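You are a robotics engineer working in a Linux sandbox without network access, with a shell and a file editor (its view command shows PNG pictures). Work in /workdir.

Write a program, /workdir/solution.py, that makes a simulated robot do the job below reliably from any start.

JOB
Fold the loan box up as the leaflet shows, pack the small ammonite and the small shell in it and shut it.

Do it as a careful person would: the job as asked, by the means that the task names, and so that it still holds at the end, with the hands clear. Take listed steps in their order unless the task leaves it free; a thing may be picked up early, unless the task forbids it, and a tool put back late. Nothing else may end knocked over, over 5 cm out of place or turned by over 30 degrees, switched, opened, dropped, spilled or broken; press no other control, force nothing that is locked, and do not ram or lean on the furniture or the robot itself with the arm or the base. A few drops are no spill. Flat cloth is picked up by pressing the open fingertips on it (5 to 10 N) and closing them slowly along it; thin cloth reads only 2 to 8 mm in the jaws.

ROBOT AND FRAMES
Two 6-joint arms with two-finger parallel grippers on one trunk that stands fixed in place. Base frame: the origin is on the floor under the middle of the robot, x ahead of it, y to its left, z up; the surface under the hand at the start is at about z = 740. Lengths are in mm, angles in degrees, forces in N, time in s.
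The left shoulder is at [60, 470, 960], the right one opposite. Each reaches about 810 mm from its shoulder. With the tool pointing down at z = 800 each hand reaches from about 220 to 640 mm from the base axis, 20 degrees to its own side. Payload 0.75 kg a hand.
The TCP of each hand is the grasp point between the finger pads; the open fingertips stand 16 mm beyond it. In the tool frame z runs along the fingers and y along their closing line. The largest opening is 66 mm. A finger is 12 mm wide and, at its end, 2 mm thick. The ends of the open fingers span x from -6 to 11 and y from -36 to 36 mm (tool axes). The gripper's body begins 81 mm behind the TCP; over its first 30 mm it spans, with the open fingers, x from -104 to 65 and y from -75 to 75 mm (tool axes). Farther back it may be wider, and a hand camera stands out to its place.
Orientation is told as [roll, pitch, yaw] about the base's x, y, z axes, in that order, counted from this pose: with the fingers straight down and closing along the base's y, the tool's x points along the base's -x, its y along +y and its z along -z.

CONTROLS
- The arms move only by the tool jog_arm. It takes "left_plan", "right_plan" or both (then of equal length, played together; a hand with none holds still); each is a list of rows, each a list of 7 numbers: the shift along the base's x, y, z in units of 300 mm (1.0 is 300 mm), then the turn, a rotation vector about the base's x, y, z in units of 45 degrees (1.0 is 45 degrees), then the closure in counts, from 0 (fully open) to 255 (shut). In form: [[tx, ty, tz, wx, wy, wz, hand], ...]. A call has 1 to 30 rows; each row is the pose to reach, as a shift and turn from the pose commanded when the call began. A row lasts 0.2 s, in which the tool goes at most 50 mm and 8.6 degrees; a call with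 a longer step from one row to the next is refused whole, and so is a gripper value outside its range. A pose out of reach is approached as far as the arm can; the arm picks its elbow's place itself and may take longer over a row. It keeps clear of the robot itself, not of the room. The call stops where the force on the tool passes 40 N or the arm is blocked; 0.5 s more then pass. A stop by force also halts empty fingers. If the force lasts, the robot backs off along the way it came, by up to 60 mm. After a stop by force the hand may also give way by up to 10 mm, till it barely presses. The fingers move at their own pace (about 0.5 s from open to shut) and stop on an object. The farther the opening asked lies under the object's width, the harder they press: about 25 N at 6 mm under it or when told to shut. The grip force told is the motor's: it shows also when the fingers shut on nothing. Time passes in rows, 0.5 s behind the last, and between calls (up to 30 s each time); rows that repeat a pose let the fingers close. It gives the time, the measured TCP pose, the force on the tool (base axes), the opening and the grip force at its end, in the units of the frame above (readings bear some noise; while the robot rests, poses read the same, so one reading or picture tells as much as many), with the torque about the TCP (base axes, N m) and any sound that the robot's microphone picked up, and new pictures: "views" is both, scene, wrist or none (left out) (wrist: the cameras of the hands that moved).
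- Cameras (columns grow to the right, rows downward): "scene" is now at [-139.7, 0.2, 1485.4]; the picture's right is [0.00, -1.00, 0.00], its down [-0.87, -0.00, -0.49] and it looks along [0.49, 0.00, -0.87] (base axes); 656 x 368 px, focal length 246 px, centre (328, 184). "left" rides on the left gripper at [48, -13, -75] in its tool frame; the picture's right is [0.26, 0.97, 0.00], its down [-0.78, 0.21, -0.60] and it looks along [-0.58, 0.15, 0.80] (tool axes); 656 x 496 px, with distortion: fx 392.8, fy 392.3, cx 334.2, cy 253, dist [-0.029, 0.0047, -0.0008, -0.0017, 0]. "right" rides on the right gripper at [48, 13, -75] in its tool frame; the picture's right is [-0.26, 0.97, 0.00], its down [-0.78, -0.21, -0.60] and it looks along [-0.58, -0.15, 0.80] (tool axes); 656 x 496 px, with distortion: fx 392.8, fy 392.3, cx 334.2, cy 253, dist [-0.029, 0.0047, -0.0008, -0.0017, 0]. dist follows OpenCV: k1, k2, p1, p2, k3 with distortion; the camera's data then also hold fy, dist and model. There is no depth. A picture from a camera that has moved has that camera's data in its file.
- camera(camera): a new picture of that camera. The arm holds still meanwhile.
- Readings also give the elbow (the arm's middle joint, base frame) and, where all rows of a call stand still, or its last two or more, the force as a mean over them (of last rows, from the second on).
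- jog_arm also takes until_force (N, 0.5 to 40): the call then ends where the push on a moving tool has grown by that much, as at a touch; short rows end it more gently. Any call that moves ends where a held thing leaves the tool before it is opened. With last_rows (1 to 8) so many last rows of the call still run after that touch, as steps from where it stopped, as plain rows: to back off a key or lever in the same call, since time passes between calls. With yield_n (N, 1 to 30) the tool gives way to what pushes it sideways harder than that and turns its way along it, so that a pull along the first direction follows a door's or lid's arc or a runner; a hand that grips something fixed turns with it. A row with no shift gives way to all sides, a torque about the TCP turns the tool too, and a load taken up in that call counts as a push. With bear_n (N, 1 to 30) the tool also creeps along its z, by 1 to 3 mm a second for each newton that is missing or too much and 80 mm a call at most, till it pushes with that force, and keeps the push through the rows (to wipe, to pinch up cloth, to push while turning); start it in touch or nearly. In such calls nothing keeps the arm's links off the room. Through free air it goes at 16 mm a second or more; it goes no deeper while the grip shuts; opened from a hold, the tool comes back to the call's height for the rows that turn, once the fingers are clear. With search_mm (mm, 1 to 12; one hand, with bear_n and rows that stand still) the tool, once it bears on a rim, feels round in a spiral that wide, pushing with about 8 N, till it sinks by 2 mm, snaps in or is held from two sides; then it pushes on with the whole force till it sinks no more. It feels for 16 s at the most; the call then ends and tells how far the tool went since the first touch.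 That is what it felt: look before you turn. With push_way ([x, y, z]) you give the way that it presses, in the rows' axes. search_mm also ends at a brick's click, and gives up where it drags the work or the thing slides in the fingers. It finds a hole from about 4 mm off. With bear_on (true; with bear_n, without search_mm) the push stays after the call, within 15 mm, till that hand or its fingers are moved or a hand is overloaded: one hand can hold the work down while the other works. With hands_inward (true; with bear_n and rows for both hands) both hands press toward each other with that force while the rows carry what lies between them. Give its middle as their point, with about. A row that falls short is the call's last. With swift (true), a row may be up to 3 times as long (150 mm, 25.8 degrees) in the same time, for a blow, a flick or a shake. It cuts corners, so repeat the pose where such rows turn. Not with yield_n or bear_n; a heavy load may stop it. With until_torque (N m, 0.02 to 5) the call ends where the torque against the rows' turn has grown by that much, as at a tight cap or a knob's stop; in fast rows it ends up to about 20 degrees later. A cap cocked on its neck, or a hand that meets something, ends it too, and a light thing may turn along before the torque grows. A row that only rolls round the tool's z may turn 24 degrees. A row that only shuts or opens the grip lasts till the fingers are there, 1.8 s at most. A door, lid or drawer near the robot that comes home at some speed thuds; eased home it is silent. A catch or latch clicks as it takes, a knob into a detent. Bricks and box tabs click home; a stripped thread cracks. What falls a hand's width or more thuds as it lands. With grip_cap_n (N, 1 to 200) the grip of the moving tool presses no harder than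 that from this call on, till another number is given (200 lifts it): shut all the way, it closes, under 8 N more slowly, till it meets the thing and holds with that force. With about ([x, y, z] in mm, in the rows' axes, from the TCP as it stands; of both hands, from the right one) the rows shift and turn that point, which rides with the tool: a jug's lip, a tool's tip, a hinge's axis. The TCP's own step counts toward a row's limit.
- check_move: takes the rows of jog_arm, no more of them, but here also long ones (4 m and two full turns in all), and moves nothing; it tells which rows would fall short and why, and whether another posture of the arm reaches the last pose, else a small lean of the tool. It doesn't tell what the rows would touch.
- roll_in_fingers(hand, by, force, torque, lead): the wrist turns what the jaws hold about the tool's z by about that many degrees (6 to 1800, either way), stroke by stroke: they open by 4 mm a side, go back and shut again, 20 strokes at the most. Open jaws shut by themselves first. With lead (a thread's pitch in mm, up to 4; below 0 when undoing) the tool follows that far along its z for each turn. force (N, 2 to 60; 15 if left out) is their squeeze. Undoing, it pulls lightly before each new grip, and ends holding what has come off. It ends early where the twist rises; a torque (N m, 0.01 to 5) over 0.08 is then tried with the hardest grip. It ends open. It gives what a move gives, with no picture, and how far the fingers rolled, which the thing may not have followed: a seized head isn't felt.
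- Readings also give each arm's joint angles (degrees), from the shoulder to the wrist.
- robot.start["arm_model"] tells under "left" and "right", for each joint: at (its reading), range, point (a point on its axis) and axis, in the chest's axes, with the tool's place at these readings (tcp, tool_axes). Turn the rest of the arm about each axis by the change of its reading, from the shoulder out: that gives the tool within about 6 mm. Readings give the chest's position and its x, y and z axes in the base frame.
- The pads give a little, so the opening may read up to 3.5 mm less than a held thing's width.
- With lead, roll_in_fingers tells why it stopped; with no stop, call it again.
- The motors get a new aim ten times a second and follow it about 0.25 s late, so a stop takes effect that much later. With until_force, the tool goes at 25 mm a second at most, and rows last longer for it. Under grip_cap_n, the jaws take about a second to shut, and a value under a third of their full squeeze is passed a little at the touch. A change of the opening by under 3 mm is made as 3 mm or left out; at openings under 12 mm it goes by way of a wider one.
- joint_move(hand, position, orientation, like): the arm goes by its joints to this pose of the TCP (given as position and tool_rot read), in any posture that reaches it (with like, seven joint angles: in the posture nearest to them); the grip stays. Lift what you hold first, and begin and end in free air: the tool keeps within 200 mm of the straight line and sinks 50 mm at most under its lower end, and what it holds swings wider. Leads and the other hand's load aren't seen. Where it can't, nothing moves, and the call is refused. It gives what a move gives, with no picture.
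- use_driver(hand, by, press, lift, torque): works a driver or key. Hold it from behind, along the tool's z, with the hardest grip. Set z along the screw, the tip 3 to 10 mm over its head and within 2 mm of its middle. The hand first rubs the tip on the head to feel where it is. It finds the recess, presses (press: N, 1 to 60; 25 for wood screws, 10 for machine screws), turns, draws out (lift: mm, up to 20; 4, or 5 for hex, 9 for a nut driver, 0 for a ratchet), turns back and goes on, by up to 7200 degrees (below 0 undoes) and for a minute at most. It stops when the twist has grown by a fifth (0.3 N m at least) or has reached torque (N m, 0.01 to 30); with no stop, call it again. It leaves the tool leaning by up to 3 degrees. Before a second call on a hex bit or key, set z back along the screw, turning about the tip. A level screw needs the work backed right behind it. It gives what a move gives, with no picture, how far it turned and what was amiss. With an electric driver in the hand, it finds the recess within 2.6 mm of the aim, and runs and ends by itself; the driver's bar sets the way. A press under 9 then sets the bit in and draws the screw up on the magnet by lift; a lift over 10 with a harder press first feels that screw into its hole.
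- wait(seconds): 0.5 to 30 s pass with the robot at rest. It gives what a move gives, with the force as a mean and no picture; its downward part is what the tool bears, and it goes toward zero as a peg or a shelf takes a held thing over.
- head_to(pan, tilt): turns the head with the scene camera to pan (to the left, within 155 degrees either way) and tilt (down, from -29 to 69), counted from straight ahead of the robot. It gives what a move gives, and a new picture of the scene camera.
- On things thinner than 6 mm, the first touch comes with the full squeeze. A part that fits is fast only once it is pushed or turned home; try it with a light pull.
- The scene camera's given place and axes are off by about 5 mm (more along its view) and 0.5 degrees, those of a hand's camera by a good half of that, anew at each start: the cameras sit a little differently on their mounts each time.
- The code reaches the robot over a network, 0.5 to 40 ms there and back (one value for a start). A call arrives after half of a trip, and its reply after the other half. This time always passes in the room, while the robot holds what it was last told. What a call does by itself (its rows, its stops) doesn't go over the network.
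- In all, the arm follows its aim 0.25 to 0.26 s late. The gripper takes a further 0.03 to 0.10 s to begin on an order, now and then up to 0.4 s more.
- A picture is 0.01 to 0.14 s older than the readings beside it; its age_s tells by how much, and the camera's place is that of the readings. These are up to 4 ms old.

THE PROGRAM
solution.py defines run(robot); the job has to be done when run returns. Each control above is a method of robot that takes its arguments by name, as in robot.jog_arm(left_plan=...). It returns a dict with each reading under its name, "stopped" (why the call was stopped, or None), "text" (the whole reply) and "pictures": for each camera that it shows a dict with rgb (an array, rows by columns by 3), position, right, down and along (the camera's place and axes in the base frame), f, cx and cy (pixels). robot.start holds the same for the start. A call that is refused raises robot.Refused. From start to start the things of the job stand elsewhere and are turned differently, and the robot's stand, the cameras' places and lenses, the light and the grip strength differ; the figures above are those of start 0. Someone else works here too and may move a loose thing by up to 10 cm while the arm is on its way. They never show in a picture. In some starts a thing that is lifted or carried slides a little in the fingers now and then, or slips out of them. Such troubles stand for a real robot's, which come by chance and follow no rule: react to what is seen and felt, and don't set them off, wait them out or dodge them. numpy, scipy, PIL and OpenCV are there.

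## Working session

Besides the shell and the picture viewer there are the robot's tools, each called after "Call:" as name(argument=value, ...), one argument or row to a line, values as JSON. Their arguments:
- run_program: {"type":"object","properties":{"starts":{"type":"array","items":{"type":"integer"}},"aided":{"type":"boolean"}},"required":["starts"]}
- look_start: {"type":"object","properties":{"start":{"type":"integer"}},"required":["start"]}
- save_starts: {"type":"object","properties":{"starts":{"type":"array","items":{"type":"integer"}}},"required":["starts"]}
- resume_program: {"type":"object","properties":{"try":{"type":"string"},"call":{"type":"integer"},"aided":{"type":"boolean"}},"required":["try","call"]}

Start 0 reads:
time: 0.0
left_position: [330.7, 123.8, 1021.4]
left_tool_rot: [1.0, 0.9, -0.3]
left_contact_force: [0.5, 0.1, 0.0]
left_ft_torque: [0.0, -0.01, -0.01]
left_finger_gap: 66.0
left_gripper_force: 0.1
left_joint angles: [51.9, 16.9, 0.0, 74.7, 0.1, 89.7, 51.6]
left_elbow: [149.0, 356.1, 1230.0]
right_position: [401.3, -266.7, 1004.9]
right_tool_rot: [-0.7, 1.1, 0.2]
right_contact_force: [-0.4, 0.1, 0.4]
right_ft_torque: [-0.02, 0.0, -0.04]
right_finger_gap: 66.0
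right_gripper_force: 0.0
right_joint angles: [30.8, 8.8, 0.0, 89.4, 0.0, 83.1, 30.6]
right_elbow: [150.0, -416.0, 1247.0]
chest position: [0.1, 0.0, 960.0]
chest axes: [[1.0, 0.0, 0.0], [0.0, 1.0, 0.0], [0.0, 0.0, 1.0]]
head pan, tilt: [0.1, 60.9]
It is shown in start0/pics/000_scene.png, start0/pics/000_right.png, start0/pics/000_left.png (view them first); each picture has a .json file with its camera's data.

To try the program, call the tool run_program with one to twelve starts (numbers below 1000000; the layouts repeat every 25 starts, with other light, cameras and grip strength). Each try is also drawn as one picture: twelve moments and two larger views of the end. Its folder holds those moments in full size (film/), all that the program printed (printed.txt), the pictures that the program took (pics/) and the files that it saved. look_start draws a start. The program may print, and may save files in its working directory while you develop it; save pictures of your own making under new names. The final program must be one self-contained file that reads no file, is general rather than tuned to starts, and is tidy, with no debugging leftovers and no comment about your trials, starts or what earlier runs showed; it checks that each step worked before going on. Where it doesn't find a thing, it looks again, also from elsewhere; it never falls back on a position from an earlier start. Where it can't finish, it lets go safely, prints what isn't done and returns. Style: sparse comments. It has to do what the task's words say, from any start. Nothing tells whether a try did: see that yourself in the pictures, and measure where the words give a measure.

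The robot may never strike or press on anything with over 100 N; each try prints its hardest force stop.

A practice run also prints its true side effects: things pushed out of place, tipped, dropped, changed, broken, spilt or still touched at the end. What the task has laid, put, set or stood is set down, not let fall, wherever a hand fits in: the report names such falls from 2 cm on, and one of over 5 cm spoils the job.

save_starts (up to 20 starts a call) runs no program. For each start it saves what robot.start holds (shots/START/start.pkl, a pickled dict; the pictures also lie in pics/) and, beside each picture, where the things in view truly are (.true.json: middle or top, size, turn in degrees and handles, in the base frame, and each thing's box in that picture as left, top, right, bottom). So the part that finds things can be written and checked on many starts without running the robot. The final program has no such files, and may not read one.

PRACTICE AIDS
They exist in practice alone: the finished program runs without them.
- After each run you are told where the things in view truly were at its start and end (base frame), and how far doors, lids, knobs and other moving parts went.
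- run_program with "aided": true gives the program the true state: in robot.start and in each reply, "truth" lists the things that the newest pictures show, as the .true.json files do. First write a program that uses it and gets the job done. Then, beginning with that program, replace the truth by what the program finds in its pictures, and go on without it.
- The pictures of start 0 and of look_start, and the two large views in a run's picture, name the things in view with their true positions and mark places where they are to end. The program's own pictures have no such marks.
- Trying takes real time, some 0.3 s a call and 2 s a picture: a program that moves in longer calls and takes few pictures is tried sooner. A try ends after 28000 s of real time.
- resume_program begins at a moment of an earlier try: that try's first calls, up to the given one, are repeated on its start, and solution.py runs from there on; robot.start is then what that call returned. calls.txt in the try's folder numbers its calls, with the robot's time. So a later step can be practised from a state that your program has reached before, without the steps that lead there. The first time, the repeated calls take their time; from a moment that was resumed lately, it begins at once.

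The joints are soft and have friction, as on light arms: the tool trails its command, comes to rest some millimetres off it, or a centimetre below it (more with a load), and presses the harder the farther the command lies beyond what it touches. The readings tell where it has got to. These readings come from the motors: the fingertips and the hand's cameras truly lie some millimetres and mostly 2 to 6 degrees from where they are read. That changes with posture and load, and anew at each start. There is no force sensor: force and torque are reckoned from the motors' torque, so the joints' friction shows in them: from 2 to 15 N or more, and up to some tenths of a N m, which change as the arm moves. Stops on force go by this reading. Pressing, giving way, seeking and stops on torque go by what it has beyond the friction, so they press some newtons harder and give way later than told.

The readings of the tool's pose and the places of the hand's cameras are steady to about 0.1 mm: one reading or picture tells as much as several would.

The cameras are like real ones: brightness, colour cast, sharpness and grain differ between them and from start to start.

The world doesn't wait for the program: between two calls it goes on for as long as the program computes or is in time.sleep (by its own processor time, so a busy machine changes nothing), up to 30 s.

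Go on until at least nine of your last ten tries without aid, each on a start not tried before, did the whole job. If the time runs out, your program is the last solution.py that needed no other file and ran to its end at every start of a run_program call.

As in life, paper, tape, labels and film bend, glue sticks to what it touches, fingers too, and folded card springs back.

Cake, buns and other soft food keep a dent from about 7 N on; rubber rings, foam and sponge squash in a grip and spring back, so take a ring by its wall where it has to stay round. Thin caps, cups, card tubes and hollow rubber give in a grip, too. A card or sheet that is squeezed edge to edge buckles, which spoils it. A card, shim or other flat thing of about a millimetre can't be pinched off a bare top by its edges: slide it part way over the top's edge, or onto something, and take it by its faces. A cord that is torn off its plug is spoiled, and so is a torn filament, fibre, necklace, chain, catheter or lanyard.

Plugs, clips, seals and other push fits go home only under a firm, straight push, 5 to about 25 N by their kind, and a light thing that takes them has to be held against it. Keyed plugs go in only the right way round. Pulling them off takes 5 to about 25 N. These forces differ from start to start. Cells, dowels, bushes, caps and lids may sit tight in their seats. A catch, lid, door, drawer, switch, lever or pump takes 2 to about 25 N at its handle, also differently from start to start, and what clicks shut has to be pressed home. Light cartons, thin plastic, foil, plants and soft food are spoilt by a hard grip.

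```bash
cd /workdir; ls -laR . | head -50; cat start0/pics/*.json; nproc; free -g; python3 -V
```

```text
.:
total 16
drwxr-xr-x  4 agent agent 4096 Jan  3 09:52 .
drwxr-xr-x 22 root  root  4096 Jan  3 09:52 ..
drwxr-xr-x  2 agent agent 4096 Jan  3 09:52 pics
drwxr-xr-x  3 agent agent 4096 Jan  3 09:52 start0

./pics:
total 8
drwxr-xr-x 2 agent agent 4096 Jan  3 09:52 .
drwxr-xr-x 4 agent agent 4096 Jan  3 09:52 ..

./start0:
total 12
drwxr-xr-x 3 agent agent 4096 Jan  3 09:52 .
drwxr-xr-x 4 agent agent 4096 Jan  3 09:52 ..
drwxr-xr-x 2 agent agent 4096 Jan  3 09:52 pics

./start0/pics:
total 1156
drwxr-xr-x 2 agent agent   4096 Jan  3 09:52 .
drwxr-xr-x 3 agent agent   4096 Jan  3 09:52 ..
-rw-r--r-- 1 agent agent    273 Jan  1  1970 000_left.json
-rw-r--r-- 1 agent agent 462416 Jan  1  1970 000_left.png
-rw-r--r-- 1 agent agent    276 Jan  1  1970 000_right.json
-rw-r--r-- 1 agent agent 355028 Jan  1  1970 000_right.png
-rw-r--r-- 1 agent agent    191 Jan  1  1970 000_scene.json
-rw-r--r-- 1 agent agent 343031 Jan  1  1970 000_scene.png
{"position": [284.0, 110.6, 1096.2], "right": [-0.2501, 0.968, 0.021], "down": [0.7867, 0.1905, 0.5872], "along": [0.5644, 0.1634, -0.8091], "f": 392.8, "cx": 334.2, "cy": 253.0, "fy": 392.3, "dist": [-0.029, 0.0047, -0.0008, -0.0017, 0], "model": "radial", "age_s": 0.124}{"position": [354.9, -253.5, 1080.3], "right": [0.2535, 0.9673, -0.0158], "down": [0.7882, -0.197, 0.5831], "along": [0.5609, -0.1602, -0.8122], "f": 392.8, "cx": 334.2, "cy": 253.0, "fy": 392.3, "dist": [-0.029, 0.0047, -0.0008, -0.0017, 0], "model": "radial", "age_s": 0.11}{"position": [-139.7, 0.2, 1485.4], "right": [0.0023, -1.0, 0.0], "down": [-0.8737, -0.002, -0.4864], "along": [0.4864, 0.0011, -0.8737], "f": 245.9, "cx": 328.0, "cy": 184.0, "age_s": 0.099}2
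               total        used        free      shared  buff/cache   available
Mem:               3           0           3           0           0           3
Swap:              0           0           0
Python 3.13.15
```

View /workdir/start0/pics/000_scene.png

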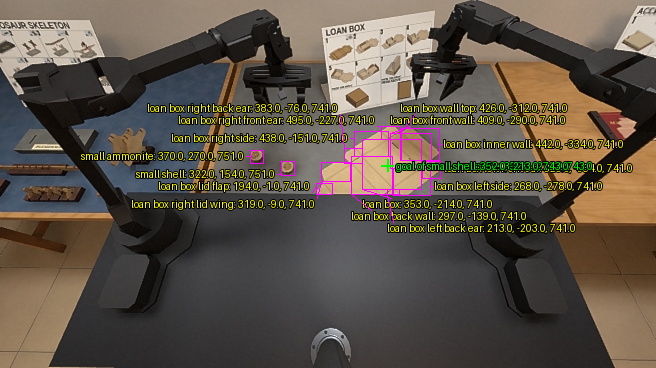

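View /workdir/start0/pics/000_left.png

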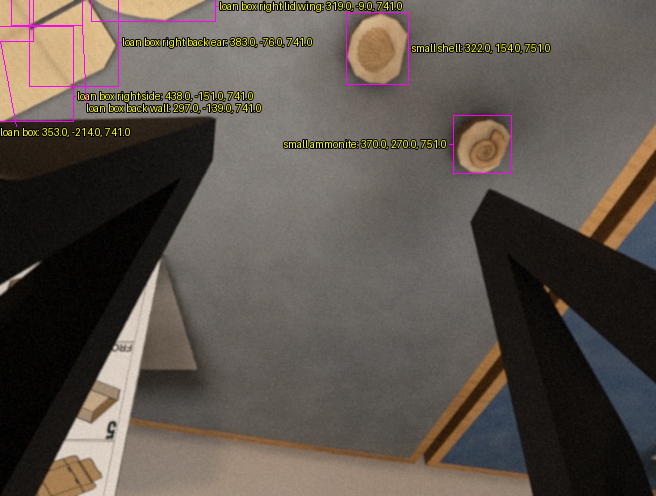

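View /workdir/start0/pics/000_right.png

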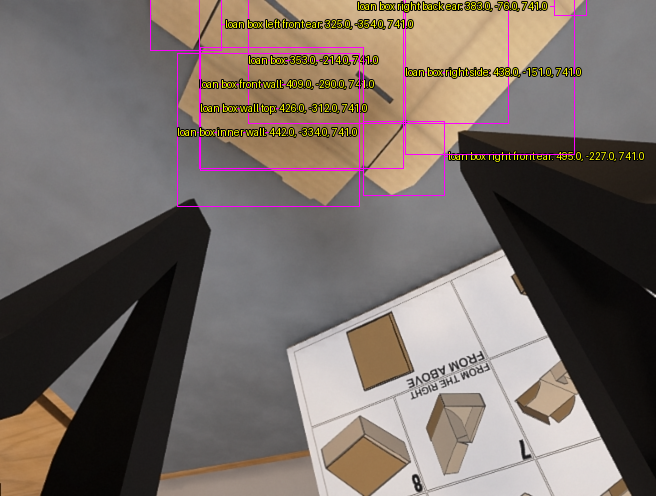

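Call:
save_starts(
  starts=[0,1,2,3,4,5,6,7,8,9,10,11],
)

```text
shots/0: start.pkl, pics/000_scene.true.json, pics/000_right.true.json, pics/000_left.true.json
shots/1: start.pkl, pics/000_scene.true.json, pics/000_right.true.json, pics/000_left.true.json
shots/2: start.pkl, pics/000_scene.true.json, pics/000_right.true.json, pics/000_left.true.json
shots/3: start.pkl, pics/000_scene.true.json, pics/000_right.true.json, pics/000_left.true.json
shots/4: start.pkl, pics/000_scene.true.json, pics/000_right.true.json, pics/000_left.true.json
shots/5: start.pkl, pics/000_scene.true.json, pics/000_right.true.json, pics/000_left.true.json
shots/6: start.pkl, pics/000_scene.true.json, pics/000_right.true.json, pics/000_left.true.json
shots/7: start.pkl, pics/000_scene.true.json, pics/000_right.true.json, pics/000_left.true.json
shots/8: start.pkl, pics/000_scene.true.json, pics/000_right.true.json, pics/000_left.true.json
shots/9: start.pkl, pics/000_scene.true.json, pics/000_right.true.json, pics/000_left.true.json
shots/10: start.pkl, pics/000_scene.true.json, pics/000_right.true.json, pics/000_left.true.json
shots/11: start.pkl, pics/000_scene.true.json, pics/000_right.true.json, pics/000_left.true.json
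```

```bash
cd /workdir; ls -R shots/0; cat shots/0/pics/000_scene.true.json; python3 -c "
import pickle
s=pickle.load(open('shots/0/start.pkl','rb'))
for k,v in s.items():
    if k!='pictures': print(k,':',v)
for k,v in s['pictures'].items(): print(k,{a:(b if a!='rgb' else b.shape) for a,b in v.items()})
"; pip list 2>/dev/null
```

```text
shots/0:
pics
start.pkl

shots/0/pics:
000_left.json
000_left.png
000_left.true.json
000_right.json
000_right.png
000_right.true.json
000_scene.json
000_scene.png
000_scene.true.json
{"time_s": 0.0, "things": [{"name": "loan box", "centre": [353.0, -214.0, 741.0], "size": [163.0, 138.0, 3.0], "yaw": 37.0, "tilt": 0, "foot_top_z": [740.0, 743.0], "box": [362, 139, 421, 189]}, {"name": "small ammonite", "centre": [370.0, 270.0, 751.0], "size": [48.0, 43.0, 23.0], "yaw": -174.0, "tilt": 0, "foot_top_z": [740.0, 763.0], "box": [250, 150, 263, 163]}, {"name": "loan box inside", "top": [352.0, -213.0, 743.0], "size": [136.0, 101.0], "yaw": 37.0}, {"name": "small shell", "centre": [322.0, 154.0, 751.0], "size": [49.0, 44.0, 23.0], "yaw": -172.0, "tilt": 0, "foot_top_z": [740.0, 763.0], "box": [281, 161, 294, 175]}, {"name": "loan box front wall", "centre": [409.0, -290.0, 741.0], "moves": "turns", "axis": [-0.8, -0.6, 0.0], "pivot": [395.0, -270.0, 741.0], "now": -0.0, "shut_open": [90.0, 0.0], "box": [390, 133, 431, 168]}, {"name": "loan box wall top", "centre": [426.0, -312.0, 741.0], "moves": "turns", "axis": [-0.8, -0.6, 0.0], "pivot": [424.0, -309.0, 741.0], "now": -0.0, "shut_open": [90.0, 0.0], "box": [400, 133, 431, 160]}, {"name": "loan box inner wall", "centre": [442.0, -334.0, 741.0], "handles": [[452.0, -347.0, 741.0]], "moves": "turns", "axis": [-0.8, -0.6, 0.0], "pivot": [428.0, -314.0, 741.0], "now": 0.0, "shut_open": [90.0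, 0.0], "box": [401, 128, 439, 160]}, {"name": "loan box right front ear", "centre": [495.0, -227.0, 741.0], "handles": [[505.0, -248.0, 741.0]], "moves": "turns", "axis": [-0.8, -0.6, 0.0], "pivot": [478.0, -203.0, 741.0], "now": -0.0, "shut_open": [90.0, 0.0], "box": [381, 126, 400, 139]}, {"name": "loan box left front ear", "centre": [325.0, -354.0, 741.0], "handles": [[347.0, -366.0, 741.0]], "moves": "turns", "axis": [-0.8, -0.6, 0.0], "pivot": [307.0, -331.0, 741.0], "now": -0.0, "shut_open": [90.0, 0.0], "box": [422, 161, 440, 178]}, {"name": "loan box right side", "centre": [438.0, -151.0, 741.0], "moves": "turns", "axis": [0.6, -0.8, 0.0], "pivot": [419.0, -166.0, 741.0], "now": -0.0, "shut_open": [90.0, 0.0], "box": [354, 131, 388, 156]}, {"name": "loan box left side", "centre": [268.0, -278.0, 741.0], "moves": "turns", "axis": [-0.6, 0.8, 0.0], "pivot": [288.0, -263.0, 741.0], "now": -0.0, "shut_open": [90.0, 0.0], "box": [393, 168, 430, 195]}, {"name": "loan box right lid wing", "centre": [319.0, -9.0, 741.0], "handles": [[324.0, 9.0, 741.0]], "moves": "turns", "axis": [0.6, -0.8, 0.0], "pivot": [306.0, -22.0, 741.0], "now": 0.0, "shut_open": [90.0, 0.0], "box": [321, 162, 350, 181]}, {"name": "loan box back wall", "centre": [297.0, -139.0, 741.0], "moves": "turns", "axis": [0.8, 0.6, 0.0], "pivot": [312.0, -159.0, 741.0], "now": -0.0, "shut_open": [90.0, 0.0], "box": [351, 156, 392, 194]}, {"name": "loan box right back ear", "centre": [383.0, -76.0, 741.0], "handles": [[367.0, -62.0, 741.0]], "moves": "turns", "axis": [0.8, 0.6, 0.0], "pivot": [400.0, -98.0, 741.0], "now": 0.0, "shut_open": [90.0, 0.0], "box": [344, 148, 362, 163]}, {"name": "loan box left back ear", "centre": [213.0, -203.0, 741.0], "handles": [[208.0, -180.0, 741.0]], "moves": "turns", "axis":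 [0.8, 0.6, 0.0], "pivot": [228.0, -225.0, 741.0], "now": 0.0, "shut_open": [90.0, 0.0], "box": [387, 189, 399, 194]}, {"name": "loan box lid flap", "centre": [194.0, -1.0, 741.0], "handles": [[187.0, 10.0, 741.0]], "moves": "turns", "axis": [0.8, 0.6, 0.0], "pivot": [206.0, -17.0, 741.0], "now": 0.0, "shut_open": [90.0, 0.0], "box": [316, 183, 332, 194]}]}stopped : None
text : time: 0.0
left_position: [330.7, 123.8, 1021.4]
left_tool_rot: [1.0, 0.9, -0.3]
left_contact_force: [0.5, 0.1, 0.0]
left_ft_torque: [0.0, -0.01, -0.01]
left_finger_gap: 66.0
left_gripper_force: 0.1
left_joint angles: [51.9, 16.9, 0.0, 74.7, 0.1, 89.7, 51.6]
left_elbow: [149.0, 356.1, 1230.0]
right_position: [401.3, -266.7, 1004.9]
right_tool_rot: [-0.7, 1.1, 0.2]
right_contact_force: [-0.4, 0.1, 0.4]
right_ft_torque: [-0.02, 0.0, -0.04]
right_finger_gap: 66.0
right_gripper_force: 0.0
right_joint angles: [30.8, 8.8, 0.0, 89.4, 0.0, 83.1, 30.6]
right_elbow: [150.0, -416.0, 1247.0]
chest position: [0.1, 0.0, 960.0]
chest axes: [[1.0, 0.0, 0.0], [0.0, 1.0, 0.0], [0.0, 0.0, 1.0]]
head pan, tilt: [0.1, 60.9]
time : 0.0
left_position : [330.7, 123.8, 1021.4]
left_tool_rot : [1.0, 0.9, -0.3]
left_contact_force : [0.5, 0.1, 0.0]
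left_ft_torque : [0.0, -0.01, -0.01]
left_finger_gap : 66.0
left_gripper_force : 0.1
left_joint angles : [51.9, 16.9, 0.0, 74.7, 0.1, 89.7, 51.6]
left_elbow : [149.0, 356.1, 1230.0]
right_position : [401.3, -266.7, 1004.9]
right_tool_rot : [-0.7, 1.1, 0.2]
right_contact_force : [-0.4, 0.1, 0.4]
right_ft_torque : [-0.02, 0.0, -0.04]
right_finger_gap : 66.0
right_gripper_force : 0.0
right_joint angles : [30.8, 8.8, 0.0, 89.4, 0.0, 83.1, 30.6]
right_elbow : [150.0, -416.0, 1247.0]
chest position : [0.1, 0.0, 960.0]
chest axes : [[1.0, 0.0, 0.0], [0.0, 1.0, 0.0], [0.0, 0.0, 1.0]]
head pan, tilt : [0.1, 60.9]
arm_model : {'left': {'at': [51.93, 16.93, 0.0, 74.7, 0.12, 89.72, 51.61], 'range': [[-175.0, 175.0], [-104.0, 70.0], [0.0, 0.0], [2.0, 178.0], [-175.0, 175.0], [-105.0, 126.0], [-175.0, 175.0]], 'point': [[60.0, 470.0, -48.0], [60.0, 470.0, 0.0], [60.0, 470.0, 0.0], [149.0, 356.4, 269.7], [272.3, 199.0, 264.0], [333.9, 120.3, 261.1], [332.2, 122.1, 156.4]], 'axis': [[0.0, 0.0, -1.0], [0.7872, 0.6166, 0.0], [0.0, 0.0, 0.0], [0.7872, 0.6166, 0.0], [-0.6164, 0.7869, 0.0284], [0.7872, 0.6167, -0.0021], [0.0162, -0.0173, 0.9997]], 'slides': [False, False, False, False, False, False, False], 'tcp': [330.8, 123.7, 61.4], 'tool_axes': [[-0.9999, 0.0047, 0.0155], [0.0049, 0.9998, 0.0172], [-0.0154, 0.0173, -0.9997]]}, 'right': {'at': [30.8, 8.79, 0.0, 89.42, 0.0, 83.1, 30.58], 'range': [[-175.0, 175.0], [-104.0, 70.0], [0.0, 0.0], [2.0, 178.0], [-175.0, 175.0], [-105.0, 126.0], [-175.0, 175.0]], 'point': [[60.0, -470.0, -48.1], [60.0, -470.0, 0.0], [60.0, -470.0, 0.0], [149.9, -416.4, 287.4], [320.0, -315.0, 258.8], [405.0, -264.3, 244.5], [402.9, -265.6, 139.8]], 'axis': [[0.0, 0.0, 1.0], [-0.5121, 0.8589, 0.0], [0.0, 0.0, 0.0], [-0.5121, 0.8589, 0.0], [0.8501, 0.5068, -0.1429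], [-0.5121, 0.8589, 0.0], [-0.0198, -0.0118, -0.9997]], 'slides': [False, False, False, False, False, False, False], 'tcp': [401.1, -266.7, 44.8], 'tool_axes': [[-0.9998, -0.003, 0.019], [-0.0032, 0.9999, -0.0117], [-0.019, -0.0118, -0.9998]]}}
scene {'position': array([-1.3970e+02,  2.0000e-01,  1.4854e+03]), 'right': array([ 0.0023, -1.    ,  0.    ]), 'down': array([-0.8737, -0.002 , -0.4864]), 'along': array([ 0.4864,  0.0011, -0.8737]), 'f': 245.9, 'cx': 328.0, 'cy': 184.0, 'age_s': 0.099, 'rgb': (368, 656, 3)}
right {'position': array([ 354.9, -253.5, 1080.3]), 'right': array([ 0.2535,  0.9673, -0.0158]), 'down': array([ 0.7882, -0.197 ,  0.5831]), 'along': array([ 0.5609, -0.1602, -0.8122]), 'f': 392.8, 'cx': 334.2, 'cy': 253.0, 'fy': 392.3, 'dist': array([-0.029 ,  0.0047, -0.0008, -0.0017,  0.    ]), 'model': 'radial', 'age_s': 0.11, 'rgb': (496, 656, 3)}
left {'position': array([ 284. ,  110.6, 1096.2]), 'right': array([-0.2501,  0.968 ,  0.021 ]), 'down': array([0.7867, 0.1905, 0.5872]), 'along': array([ 0.5644,  0.1634, -0.8091]), 'f': 392.8, 'cx': 334.2, 'cy': 253.0, 'fy': 392.3, 'dist': array([-0.029 ,  0.0047, -0.0008, -0.0017,  0.    ]), 'model': 'radial', 'age_s': 0.124, 'rgb': (496, 656, 3)}
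```

```bash
cd /workdir; python3 -c "
import cv2, numpy as np
ims=[cv2.imread(f'shots/{i}/pics/000_scene.png') for i in range(12)]
ims=[cv2.resize(im[0:260,140:520],None,fx=1.4,fy=1.4,interpolation=cv2.INTER_CUBIC) for im in ims]
cv2.imwrite('m.png',np.vstack([np.hstack(ims[i*3:i*3+3]) for i in range(4)]))
im=cv2.imread('shots/0/pics/000_scene.png')
cv2.imwrite('m2.png',cv2.resize(im[0:220,220:480],None,fx=5,fy=5,interpolation=cv2.INTER_CUBIC))
"; python3 -c "
import json
for i in range(12):
    t=json.load(open(f'shots/{i}/pics/000_scene.true.json'))['things']
    print(i,[(x['name'],x['centre'],x['size'],x['yaw']) for x in t if 'yaw' in x and 'centre' in x])
"; python3 -c "import scipy, cv2, numpy; print(scipy.__version__, cv2.__version__, numpy.__version__)"; python3 -c "import mujoco"; python3 -c "import matplotlib"; which gcc g++
```

```text
0 [('loan box', [353.0, -214.0, 741.0], [163.0, 138.0, 3.0], 37.0), ('small ammonite', [370.0, 270.0, 751.0], [48.0, 43.0, 23.0], -174.0), ('small shell', [322.0, 154.0, 751.0], [49.0, 44.0, 23.0], -172.0)]
1 [('loan box', [360.0, -92.0, 741.0], [163.0, 138.0, 3.0], -170.0), ('small ammonite', [420.0, 243.0, 751.0], [48.0, 43.0, 23.0], -99.0), ('small shell', [359.0, 117.0, 751.0], [49.0, 44.0, 23.0], 174.0)]
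2 [('loan box', [461.0, -87.0, 741.0], [163.0, 138.0, 3.0], 144.0), ('small ammonite', [480.0, 168.0, 751.0], [48.0, 43.0, 23.0], -65.0), ('small shell', [332.0, 170.0, 751.0], [49.0, 44.0, 23.0], 50.0)]
3 [('loan box', [355.0, -44.0, 741.0], [163.0, 138.0, 3.0], 139.0), ('small ammonite', [650.0, -152.0, 751.0], [48.0, 43.0, 23.0], -87.0), ('small shell', [574.0, 100.0, 751.0], [49.0, 44.0, 23.0], 157.0), ('box leaflet', [632.0, -460.0, 873.0], [420.0, 193.0, 265.0], -136.0)]
4 [('loan box', [440.0, -141.0, 741.0], [163.0, 138.0, 3.0], 144.0), ('small ammonite', [320.0, 226.0, 751.0], [48.0, 43.0, 23.0], -29.0), ('small shell', [393.0, 120.0, 751.0], [49.0, 44.0, 23.0], -149.0)]
5 [('loan box', [426.0, -197.0, 741.0], [163.0, 138.0, 3.0], 149.0), ('small ammonite', [410.0, 97.0, 751.0], [48.0, 43.0, 23.0], 84.0), ('small shell', [279.0, -17.0, 751.0], [49.0, 44.0, 23.0], 37.0)]
6 [('loan box', [380.0, -123.0, 741.0], [163.0, 138.0, 3.0], 174.0), ('small ammonite', [440.0, 81.0, 751.0], [48.0, 43.0, 23.0], 108.0), ('small shell', [581.0, 101.0, 751.0], [49.0, 44.0, 23.0], -70.0)]
7 [('loan box', [385.0, -104.0, 741.0], [163.0, 138.0, 3.0], 143.0), ('small ammonite', [427.0, 163.0, 751.0], [48.0, 43.0, 23.0], 103.0), ('small shell', [495.0, 255.0, 751.0], [49.0, 44.0, 23.0], -82.0)]
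8 [('loan box', [367.0, -132.0, 741.0], [163.0, 138.0, 3.0], 171.0), ('small ammonite', [269.0, 115.0, 751.0], [48.0, 43.0, 23.0], -74.0), ('small shell', [348.0, 226.0, 751.0], [49.0, 44.0, 23.0], -105.0)]
9 [('loan box', [348.0, -144.0, 741.0], [163.0, 138.0, 3.0], -156.0), ('small ammonite', [455.0, 72.0, 751.0], [48.0, 43.0, 23.0], -34.0), ('small shell', [522.0, -41.0, 751.0], [49.0, 44.0, 23.0], -1.0)]
10 [('loan box', [310.0, -188.0, 741.0], [163.0, 138.0, 3.0], 174.0), ('small ammonite', [330.0, 113.0, 751.0], [48.0, 43.0, 23.0], 116.0), ('small shell', [389.0, 36.0, 751.0], [49.0, 44.0, 23.0], 71.0)]
11 [('loan box', [257.0, -97.0, 741.0], [163.0, 138.0, 3.0], 171.0), ('small ammonite', [329.0, 214.0, 751.0], [48.0, 43.0, 23.0], 16.0), ('small shell', [422.0, 246.0, 751.0], [49.0, 44.0, 23.0], -40.0), ('box leaflet', [607.0, -61.0, 873.0], [420.0, 193.0, 265.0], -93.0)]
1.16.1 4.12.0 2.3.5Traceback (most recent call last):
  File "<string>", line 1, in <module>
    import matplotlib
ModuleNotFoundError: No module named 'matplotlib'
which: no gcc in (/usr/local/sbin:/usr/local/bin:/usr/sbin:/usr/bin:/sbin:/bin)
which: no g++ in (/usr/local/sbin:/usr/local/bin:/usr/sbin:/usr/bin:/sbin:/bin)
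```

View /workdir/m.png

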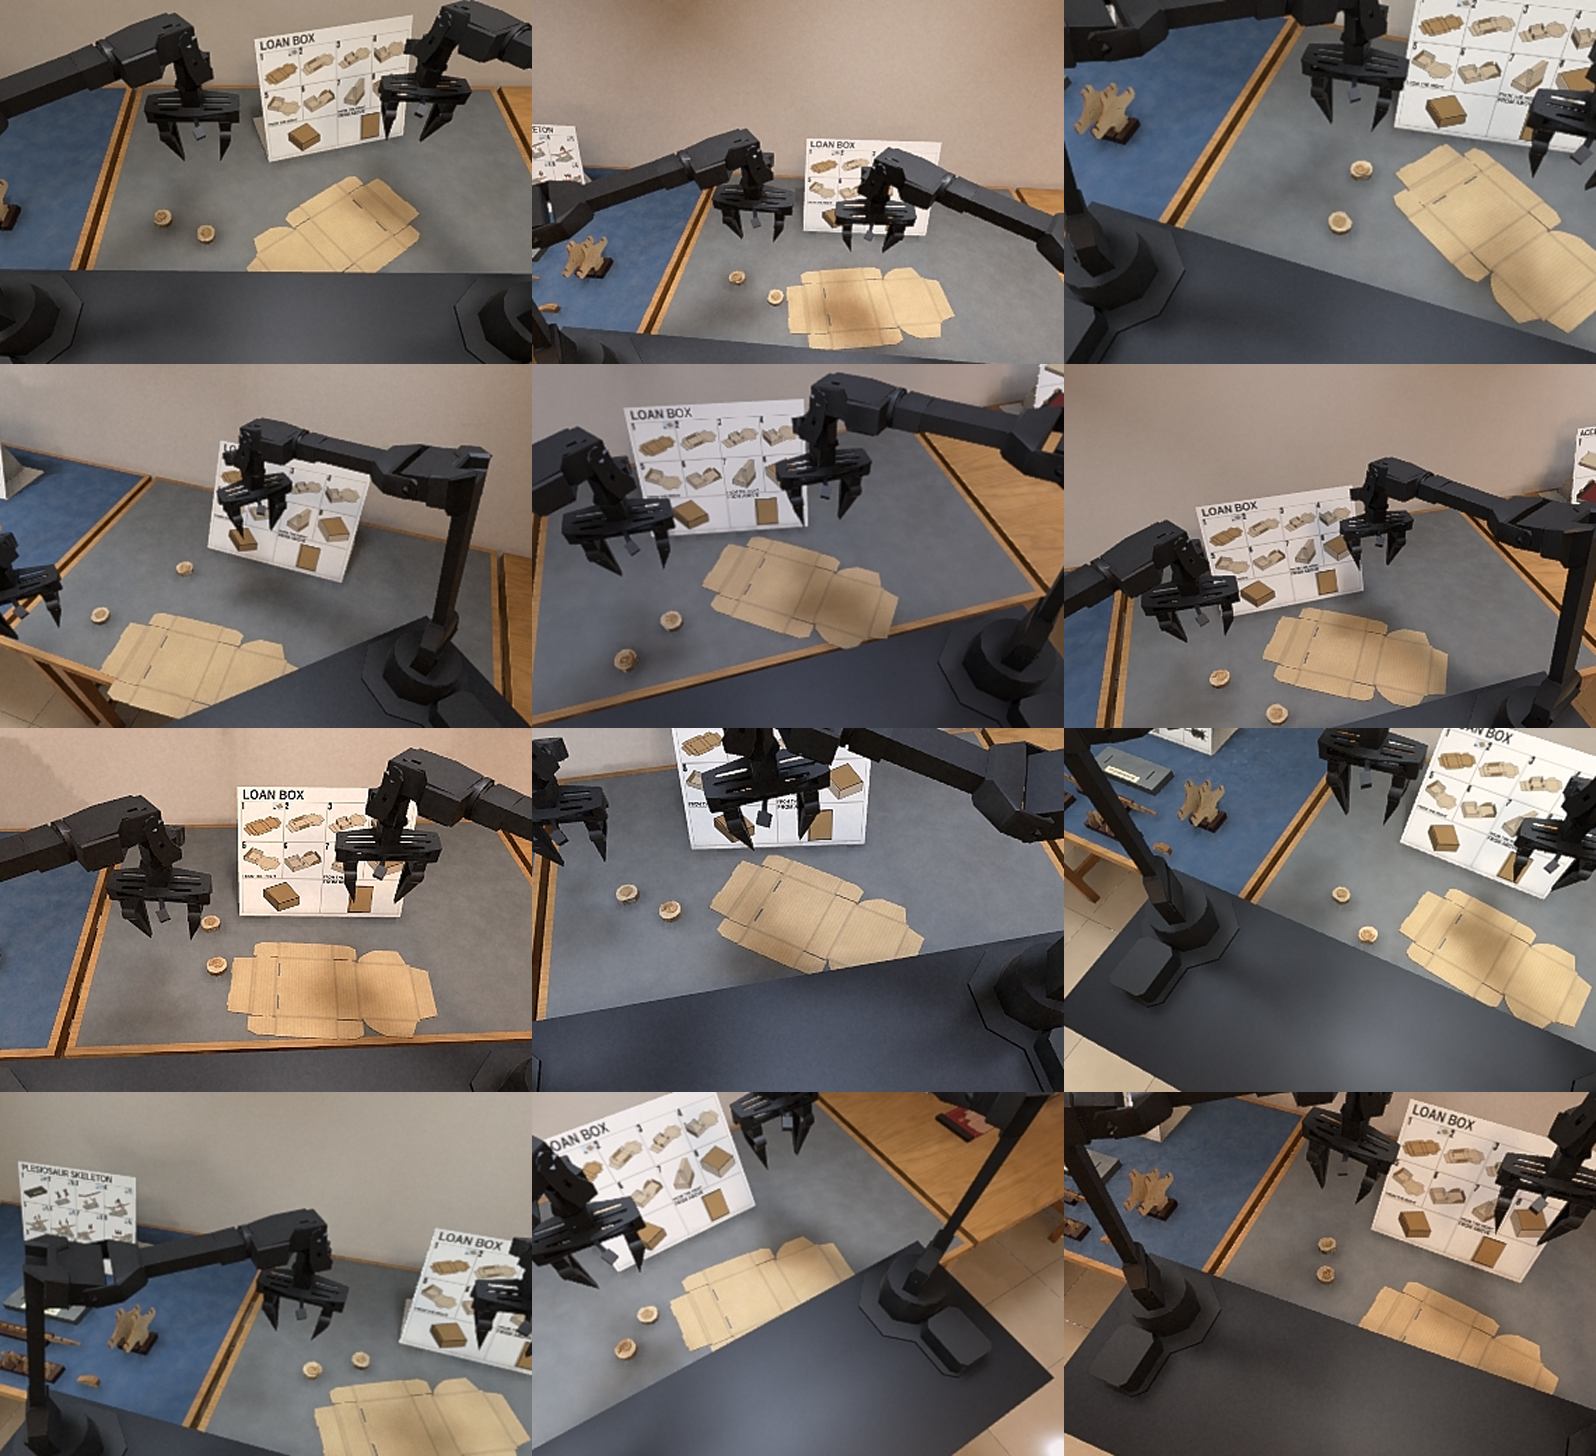

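View /workdir/m2.png

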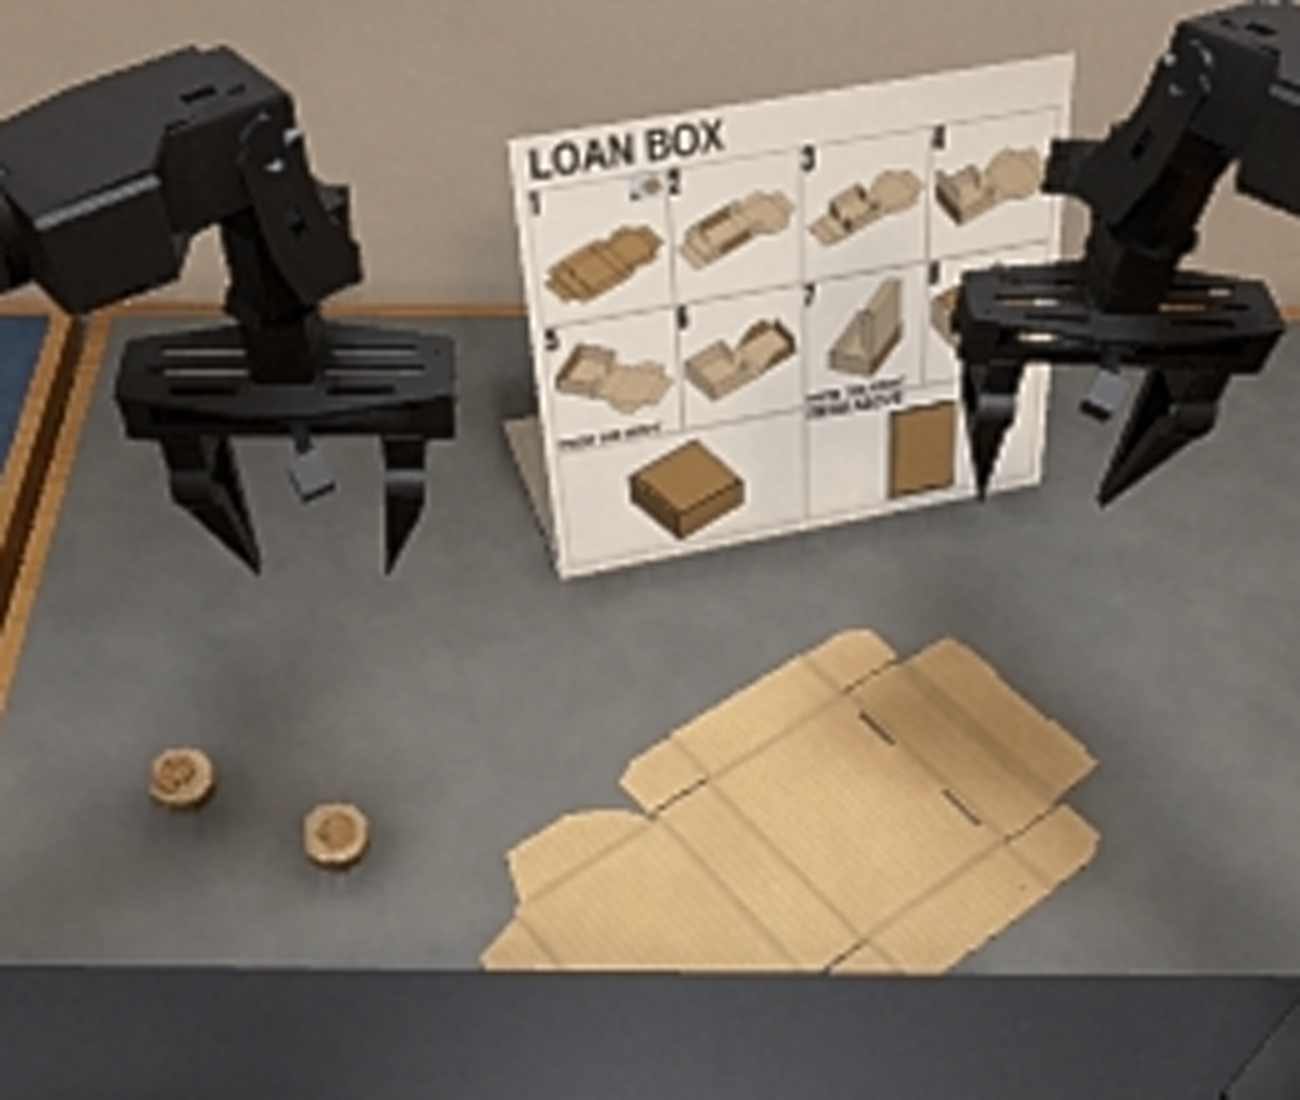

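Call:
save_starts(
  starts=[12,13,14,15,16,17,18,19,20,21,22,23,24],
)

```text
shots/12: start.pkl, pics/000_scene.true.json, pics/000_right.true.json, pics/000_left.true.json
shots/13: start.pkl, pics/000_scene.true.json, pics/000_right.true.json, pics/000_left.true.json
shots/14: start.pkl, pics/000_scene.true.json, pics/000_right.true.json, pics/000_left.true.json
shots/15: start.pkl, pics/000_scene.true.json, pics/000_right.true.json, pics/000_left.true.json
shots/16: start.pkl, pics/000_scene.true.json, pics/000_right.true.json, pics/000_left.true.json
shots/17: start.pkl, pics/000_scene.true.json, pics/000_right.true.json, pics/000_left.true.json
shots/18: start.pkl, pics/000_scene.true.json, pics/000_right.true.json, pics/000_left.true.json
shots/19: start.pkl, pics/000_scene.true.json, pics/000_right.true.json, pics/000_left.true.json
shots/20: start.pkl, pics/000_scene.true.json, pics/000_right.true.json, pics/000_left.true.json
shots/21: start.pkl, pics/000_scene.true.json, pics/000_right.true.json, pics/000_left.true.json
shots/22: start.pkl, pics/000_scene.true.json, pics/000_right.true.json, pics/000_left.true.json
shots/23: start.pkl, pics/000_scene.true.json, pics/000_right.true.json, pics/000_left.true.json
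shots/24: start.pkl, pics/000_scene.true.json, pics/000_right.true.json, pics/000_left.true.json
```

```bash
cd /workdir; python3 -c "
import cv2, numpy as np
ims=[cv2.imread(f'shots/{i}/pics/000_scene.png') for i in range(12,25)]
ims=[im for im in ims]+[ims[0]*0]*2
cv2.imwrite('m.png',np.vstack([np.hstack(ims[i*3:i*3+3]) for i in range(5)]))
"; python3 -c "
import json,pickle
for i in range(25):
    t=json.load(open(f'shots/{i}/pics/000_scene.true.json'))['things']
    s=pickle.load(open(f'shots/{i}/start.pkl','rb'))
    print(i,[(x['name'][-5:],x['centre'],x['yaw']) for x in t if 'yaw' in x and 'centre' in x], s['left_position'], s['right_position'], s['head pan, tilt'], s['chest position'])
"; python3 -c "import mujoco; print(mujoco.__version__)"
```

```text
0 [('n box', [353.0, -214.0, 741.0], 37.0), ('onite', [370.0, 270.0, 751.0], -174.0), ('shell', [322.0, 154.0, 751.0], -172.0)] [330.7, 123.8, 1021.4] [401.3, -266.7, 1004.9] [0.1, 60.9] [0.1, 0.0, 960.0]
1 [('n box', [360.0, -92.0, 741.0], -170.0), ('onite', [420.0, 243.0, 751.0], -99.0), ('shell', [359.0, 117.0, 751.0], 174.0)] [324.3, 141.0, 1047.1] [337.2, -101.4, 1016.1] [5.5, 49.8] [-0.0, -0.1, 960.2]
2 [('n box', [461.0, -87.0, 741.0], 144.0), ('onite', [480.0, 168.0, 751.0], -65.0), ('shell', [332.0, 170.0, 751.0], 50.0)] [381.9, 169.7, 984.9] [322.6, -144.3, 1031.2] [18.7, 60.6] [0.0, -0.1, 960.0]
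3 [('n box', [355.0, -44.0, 741.0], 139.0), ('onite', [650.0, -152.0, 751.0], -87.0), ('shell', [574.0, 100.0, 751.0], 157.0), ('aflet', [632.0, -460.0, 873.0], -136.0)] [382.8, 167.2, 981.4] [450.1, -293.8, 995.0] [-25.5, 53.5] [-0.1, 0.0, 960.1]
4 [('n box', [440.0, -141.0, 741.0], 144.0), ('onite', [320.0, 226.0, 751.0], -29.0), ('shell', [393.0, 120.0, 751.0], -149.0)] [335.7, 110.2, 1008.1] [361.7, -208.5, 1014.1] [-15.6, 57.2] [-0.3, 0.1, 960.1]
5 [('n box', [426.0, -197.0, 741.0], 149.0), ('onite', [410.0, 97.0, 751.0], 84.0), ('shell', [279.0, -17.0, 751.0], 37.0)] [344.0, 79.1, 1001.5] [460.8, -292.6, 989.6] [-15.9, 48.2] [0.0, 0.0, 960.1]
6 [('n box', [380.0, -123.0, 741.0], 174.0), ('onite', [440.0, 81.0, 751.0], 108.0), ('shell', [581.0, 101.0, 751.0], -70.0)] [326.7, 134.3, 1002.7] [361.3, -209.0, 1037.0] [-2.4, 55.3] [-0.1, -0.1, 960.0]
7 [('n box', [385.0, -104.0, 741.0], 143.0), ('onite', [427.0, 163.0, 751.0], 103.0), ('shell', [495.0, 255.0, 751.0], -82.0)] [391.0, 248.9, 982.8] [281.6, -61.0, 1066.1] [-10.5, 64.6] [-0.1, 0.0, 960.1]
8 [('n box', [367.0, -132.0, 741.0], 171.0), ('onite', [269.0, 115.0, 751.0], -74.0), ('shell', [348.0, 226.0, 751.0], -105.0)] [304.9, 180.7, 1072.0] [387.5, -150.8, 975.5] [25.5, 68.8] [-0.1, 0.0, 959.9]
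9 [('n box', [348.0, -144.0, 741.0], -156.0), ('onite', [455.0, 72.0, 751.0], -34.0), ('shell', [522.0, -41.0, 751.0], -1.0)] [338.2, 100.1, 1011.2] [349.0, -229.5, 1060.9] [16.6, 49.5] [-0.2, 0.1, 960.0]
10 [('n box', [310.0, -188.0, 741.0], 174.0), ('onite', [330.0, 113.0, 751.0], 116.0), ('shell', [389.0, 36.0, 751.0], 71.0)] [287.2, 29.3, 1035.4] [366.9, -333.8, 1048.2] [-32.6, 66.1] [-0.0, -0.2, 959.9]
11 [('n box', [257.0, -97.0, 741.0], 171.0), ('onite', [329.0, 214.0, 751.0], 16.0), ('shell', [422.0, 246.0, 751.0], -40.0), ('aflet', [607.0, -61.0, 873.0], -93.0)] [309.8, 170.6, 1045.3] [330.6, -123.6, 1050.6] [21.3, 67.2] [0.1, 0.0, 959.9]
12 [('n box', [341.0, -188.0, 741.0], 162.0), ('onite', [362.0, 81.0, 751.0], -10.0), ('shell', [377.0, 148.0, 751.0], 13.0)] [385.1, 161.5, 971.3] [353.9, -221.4, 1017.9] [-1.4, 51.7] [-0.1, -0.1, 960.0]
13 [('n box', [381.0, -114.0, 741.0], 170.0), ('onite', [437.0, 128.0, 751.0], -32.0), ('shell', [558.0, 146.0, 751.0], 85.0)] [334.2, 113.1, 1010.1] [328.3, -128.5, 983.4] [8.4, 60.7] [-0.1, 0.1, 960.0]
14 [('n box', [275.0, -99.0, 741.0], 161.0), ('onite', [335.0, 208.0, 751.0], -67.0), ('shell', [407.0, 313.0, 751.0], -27.0), ('aflet', [693.0, -71.0, 873.0], -78.0)] [351.3, 226.8, 982.9] [341.6, -83.1, 966.8] [-11.1, 67.7] [-0.1, -0.0, 959.8]
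15 [('n box', [369.0, -97.0, 741.0], -143.0), ('onite', [306.0, 183.0, 751.0], -149.0), ('shell', [500.0, 206.0, 751.0], 143.0)] [353.9, 222.1, 1006.4] [331.1, -119.9, 1029.6] [19.9, 57.1] [0.1, 0.1, 959.8]
16 [('n box', [240.0, -86.0, 741.0], -176.0), ('onite', [463.0, 155.0, 751.0], 53.0), ('shell', [336.0, 112.0, 751.0], -106.0)] [354.8, 221.4, 1044.8] [278.3, -75.0, 1039.1] [10.1, 55.0] [0.1, -0.0, 960.0]
17 [('n box', [324.0, -149.0, 741.0], -164.0), ('onite', [446.0, 137.0, 751.0], 57.0), ('shell', [458.0, 223.0, 751.0], -159.0)] [336.0, 108.1, 980.3] [323.9, -140.1, 1007.8] [-4.8, 55.3] [0.0, 0.2, 960.2]
18 [('n box', [443.0, -95.0, 741.0], -173.0), ('onite', [357.0, 101.0, 751.0], 70.0), ('shell', [273.0, 88.0, 751.0], -39.0)] [277.2, 85.3, 1053.9] [385.2, -158.3, 970.6] [-0.3, 61.9] [-0.0, 0.0, 960.0]
19 [('n box', [388.0, -184.0, 741.0], -164.0), ('onite', [450.0, 83.0, 751.0], 82.0), ('shell', [532.0, 149.0, 751.0], 141.0)] [346.0, 71.3, 992.8] [304.7, -180.1, 1064.7] [3.8, 59.8] [0.0, 0.0, 960.0]
20 [('n box', [301.0, -240.0, 741.0], 152.0), ('onite', [393.0, 13.0, 751.0], -108.0), ('shell', [286.0, 118.0, 751.0], -23.0), ('aflet', [693.0, -249.0, 873.0], -108.0)] [353.1, 13.5, 1016.0] [410.5, -365.2, 1039.9] [-30.3, 68.3] [-0.1, -0.2, 959.9]
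21 [('n box', [312.0, -139.0, 741.0], -170.0), ('onite', [502.0, 131.0, 751.0], 180.0), ('shell', [287.0, 142.0, 751.0], 12.0)] [343.4, 79.0, 991.1] [355.1, -218.9, 1014.0] [-23.2, 52.8] [-0.1, -0.0, 960.0]
22 [('n box', [401.0, -141.0, 741.0], -165.0), ('onite', [516.0, 196.0, 751.0], -52.0), ('shell', [423.0, 180.0, 751.0], -3.0)] [322.4, 146.2, 1058.6] [330.9, -120.9, 987.7] [5.3, 41.8] [0.0, -0.2, 960.1]
23 [('n box', [358.0, -119.0, 741.0], -156.0), ('onite', [390.0, 88.0, 751.0], 67.0), ('shell', [515.0, 119.0, 751.0], 16.0)] [280.6, 69.8, 1051.2] [362.9, -204.9, 974.4] [-16.6, 47.4] [0.0, -0.1, 960.0]
24 [('n box', [358.0, 67.0, 741.0], -165.0), ('onite', [508.0, 311.0, 751.0], -34.0), ('shell', [267.0, 336.0, 751.0], -38.0)] [334.4, 409.1, 1061.3] [282.8, 38.2, 940.6] [25.0, 47.5] [-0.0, 0.1, 959.9]
3.10.0
```

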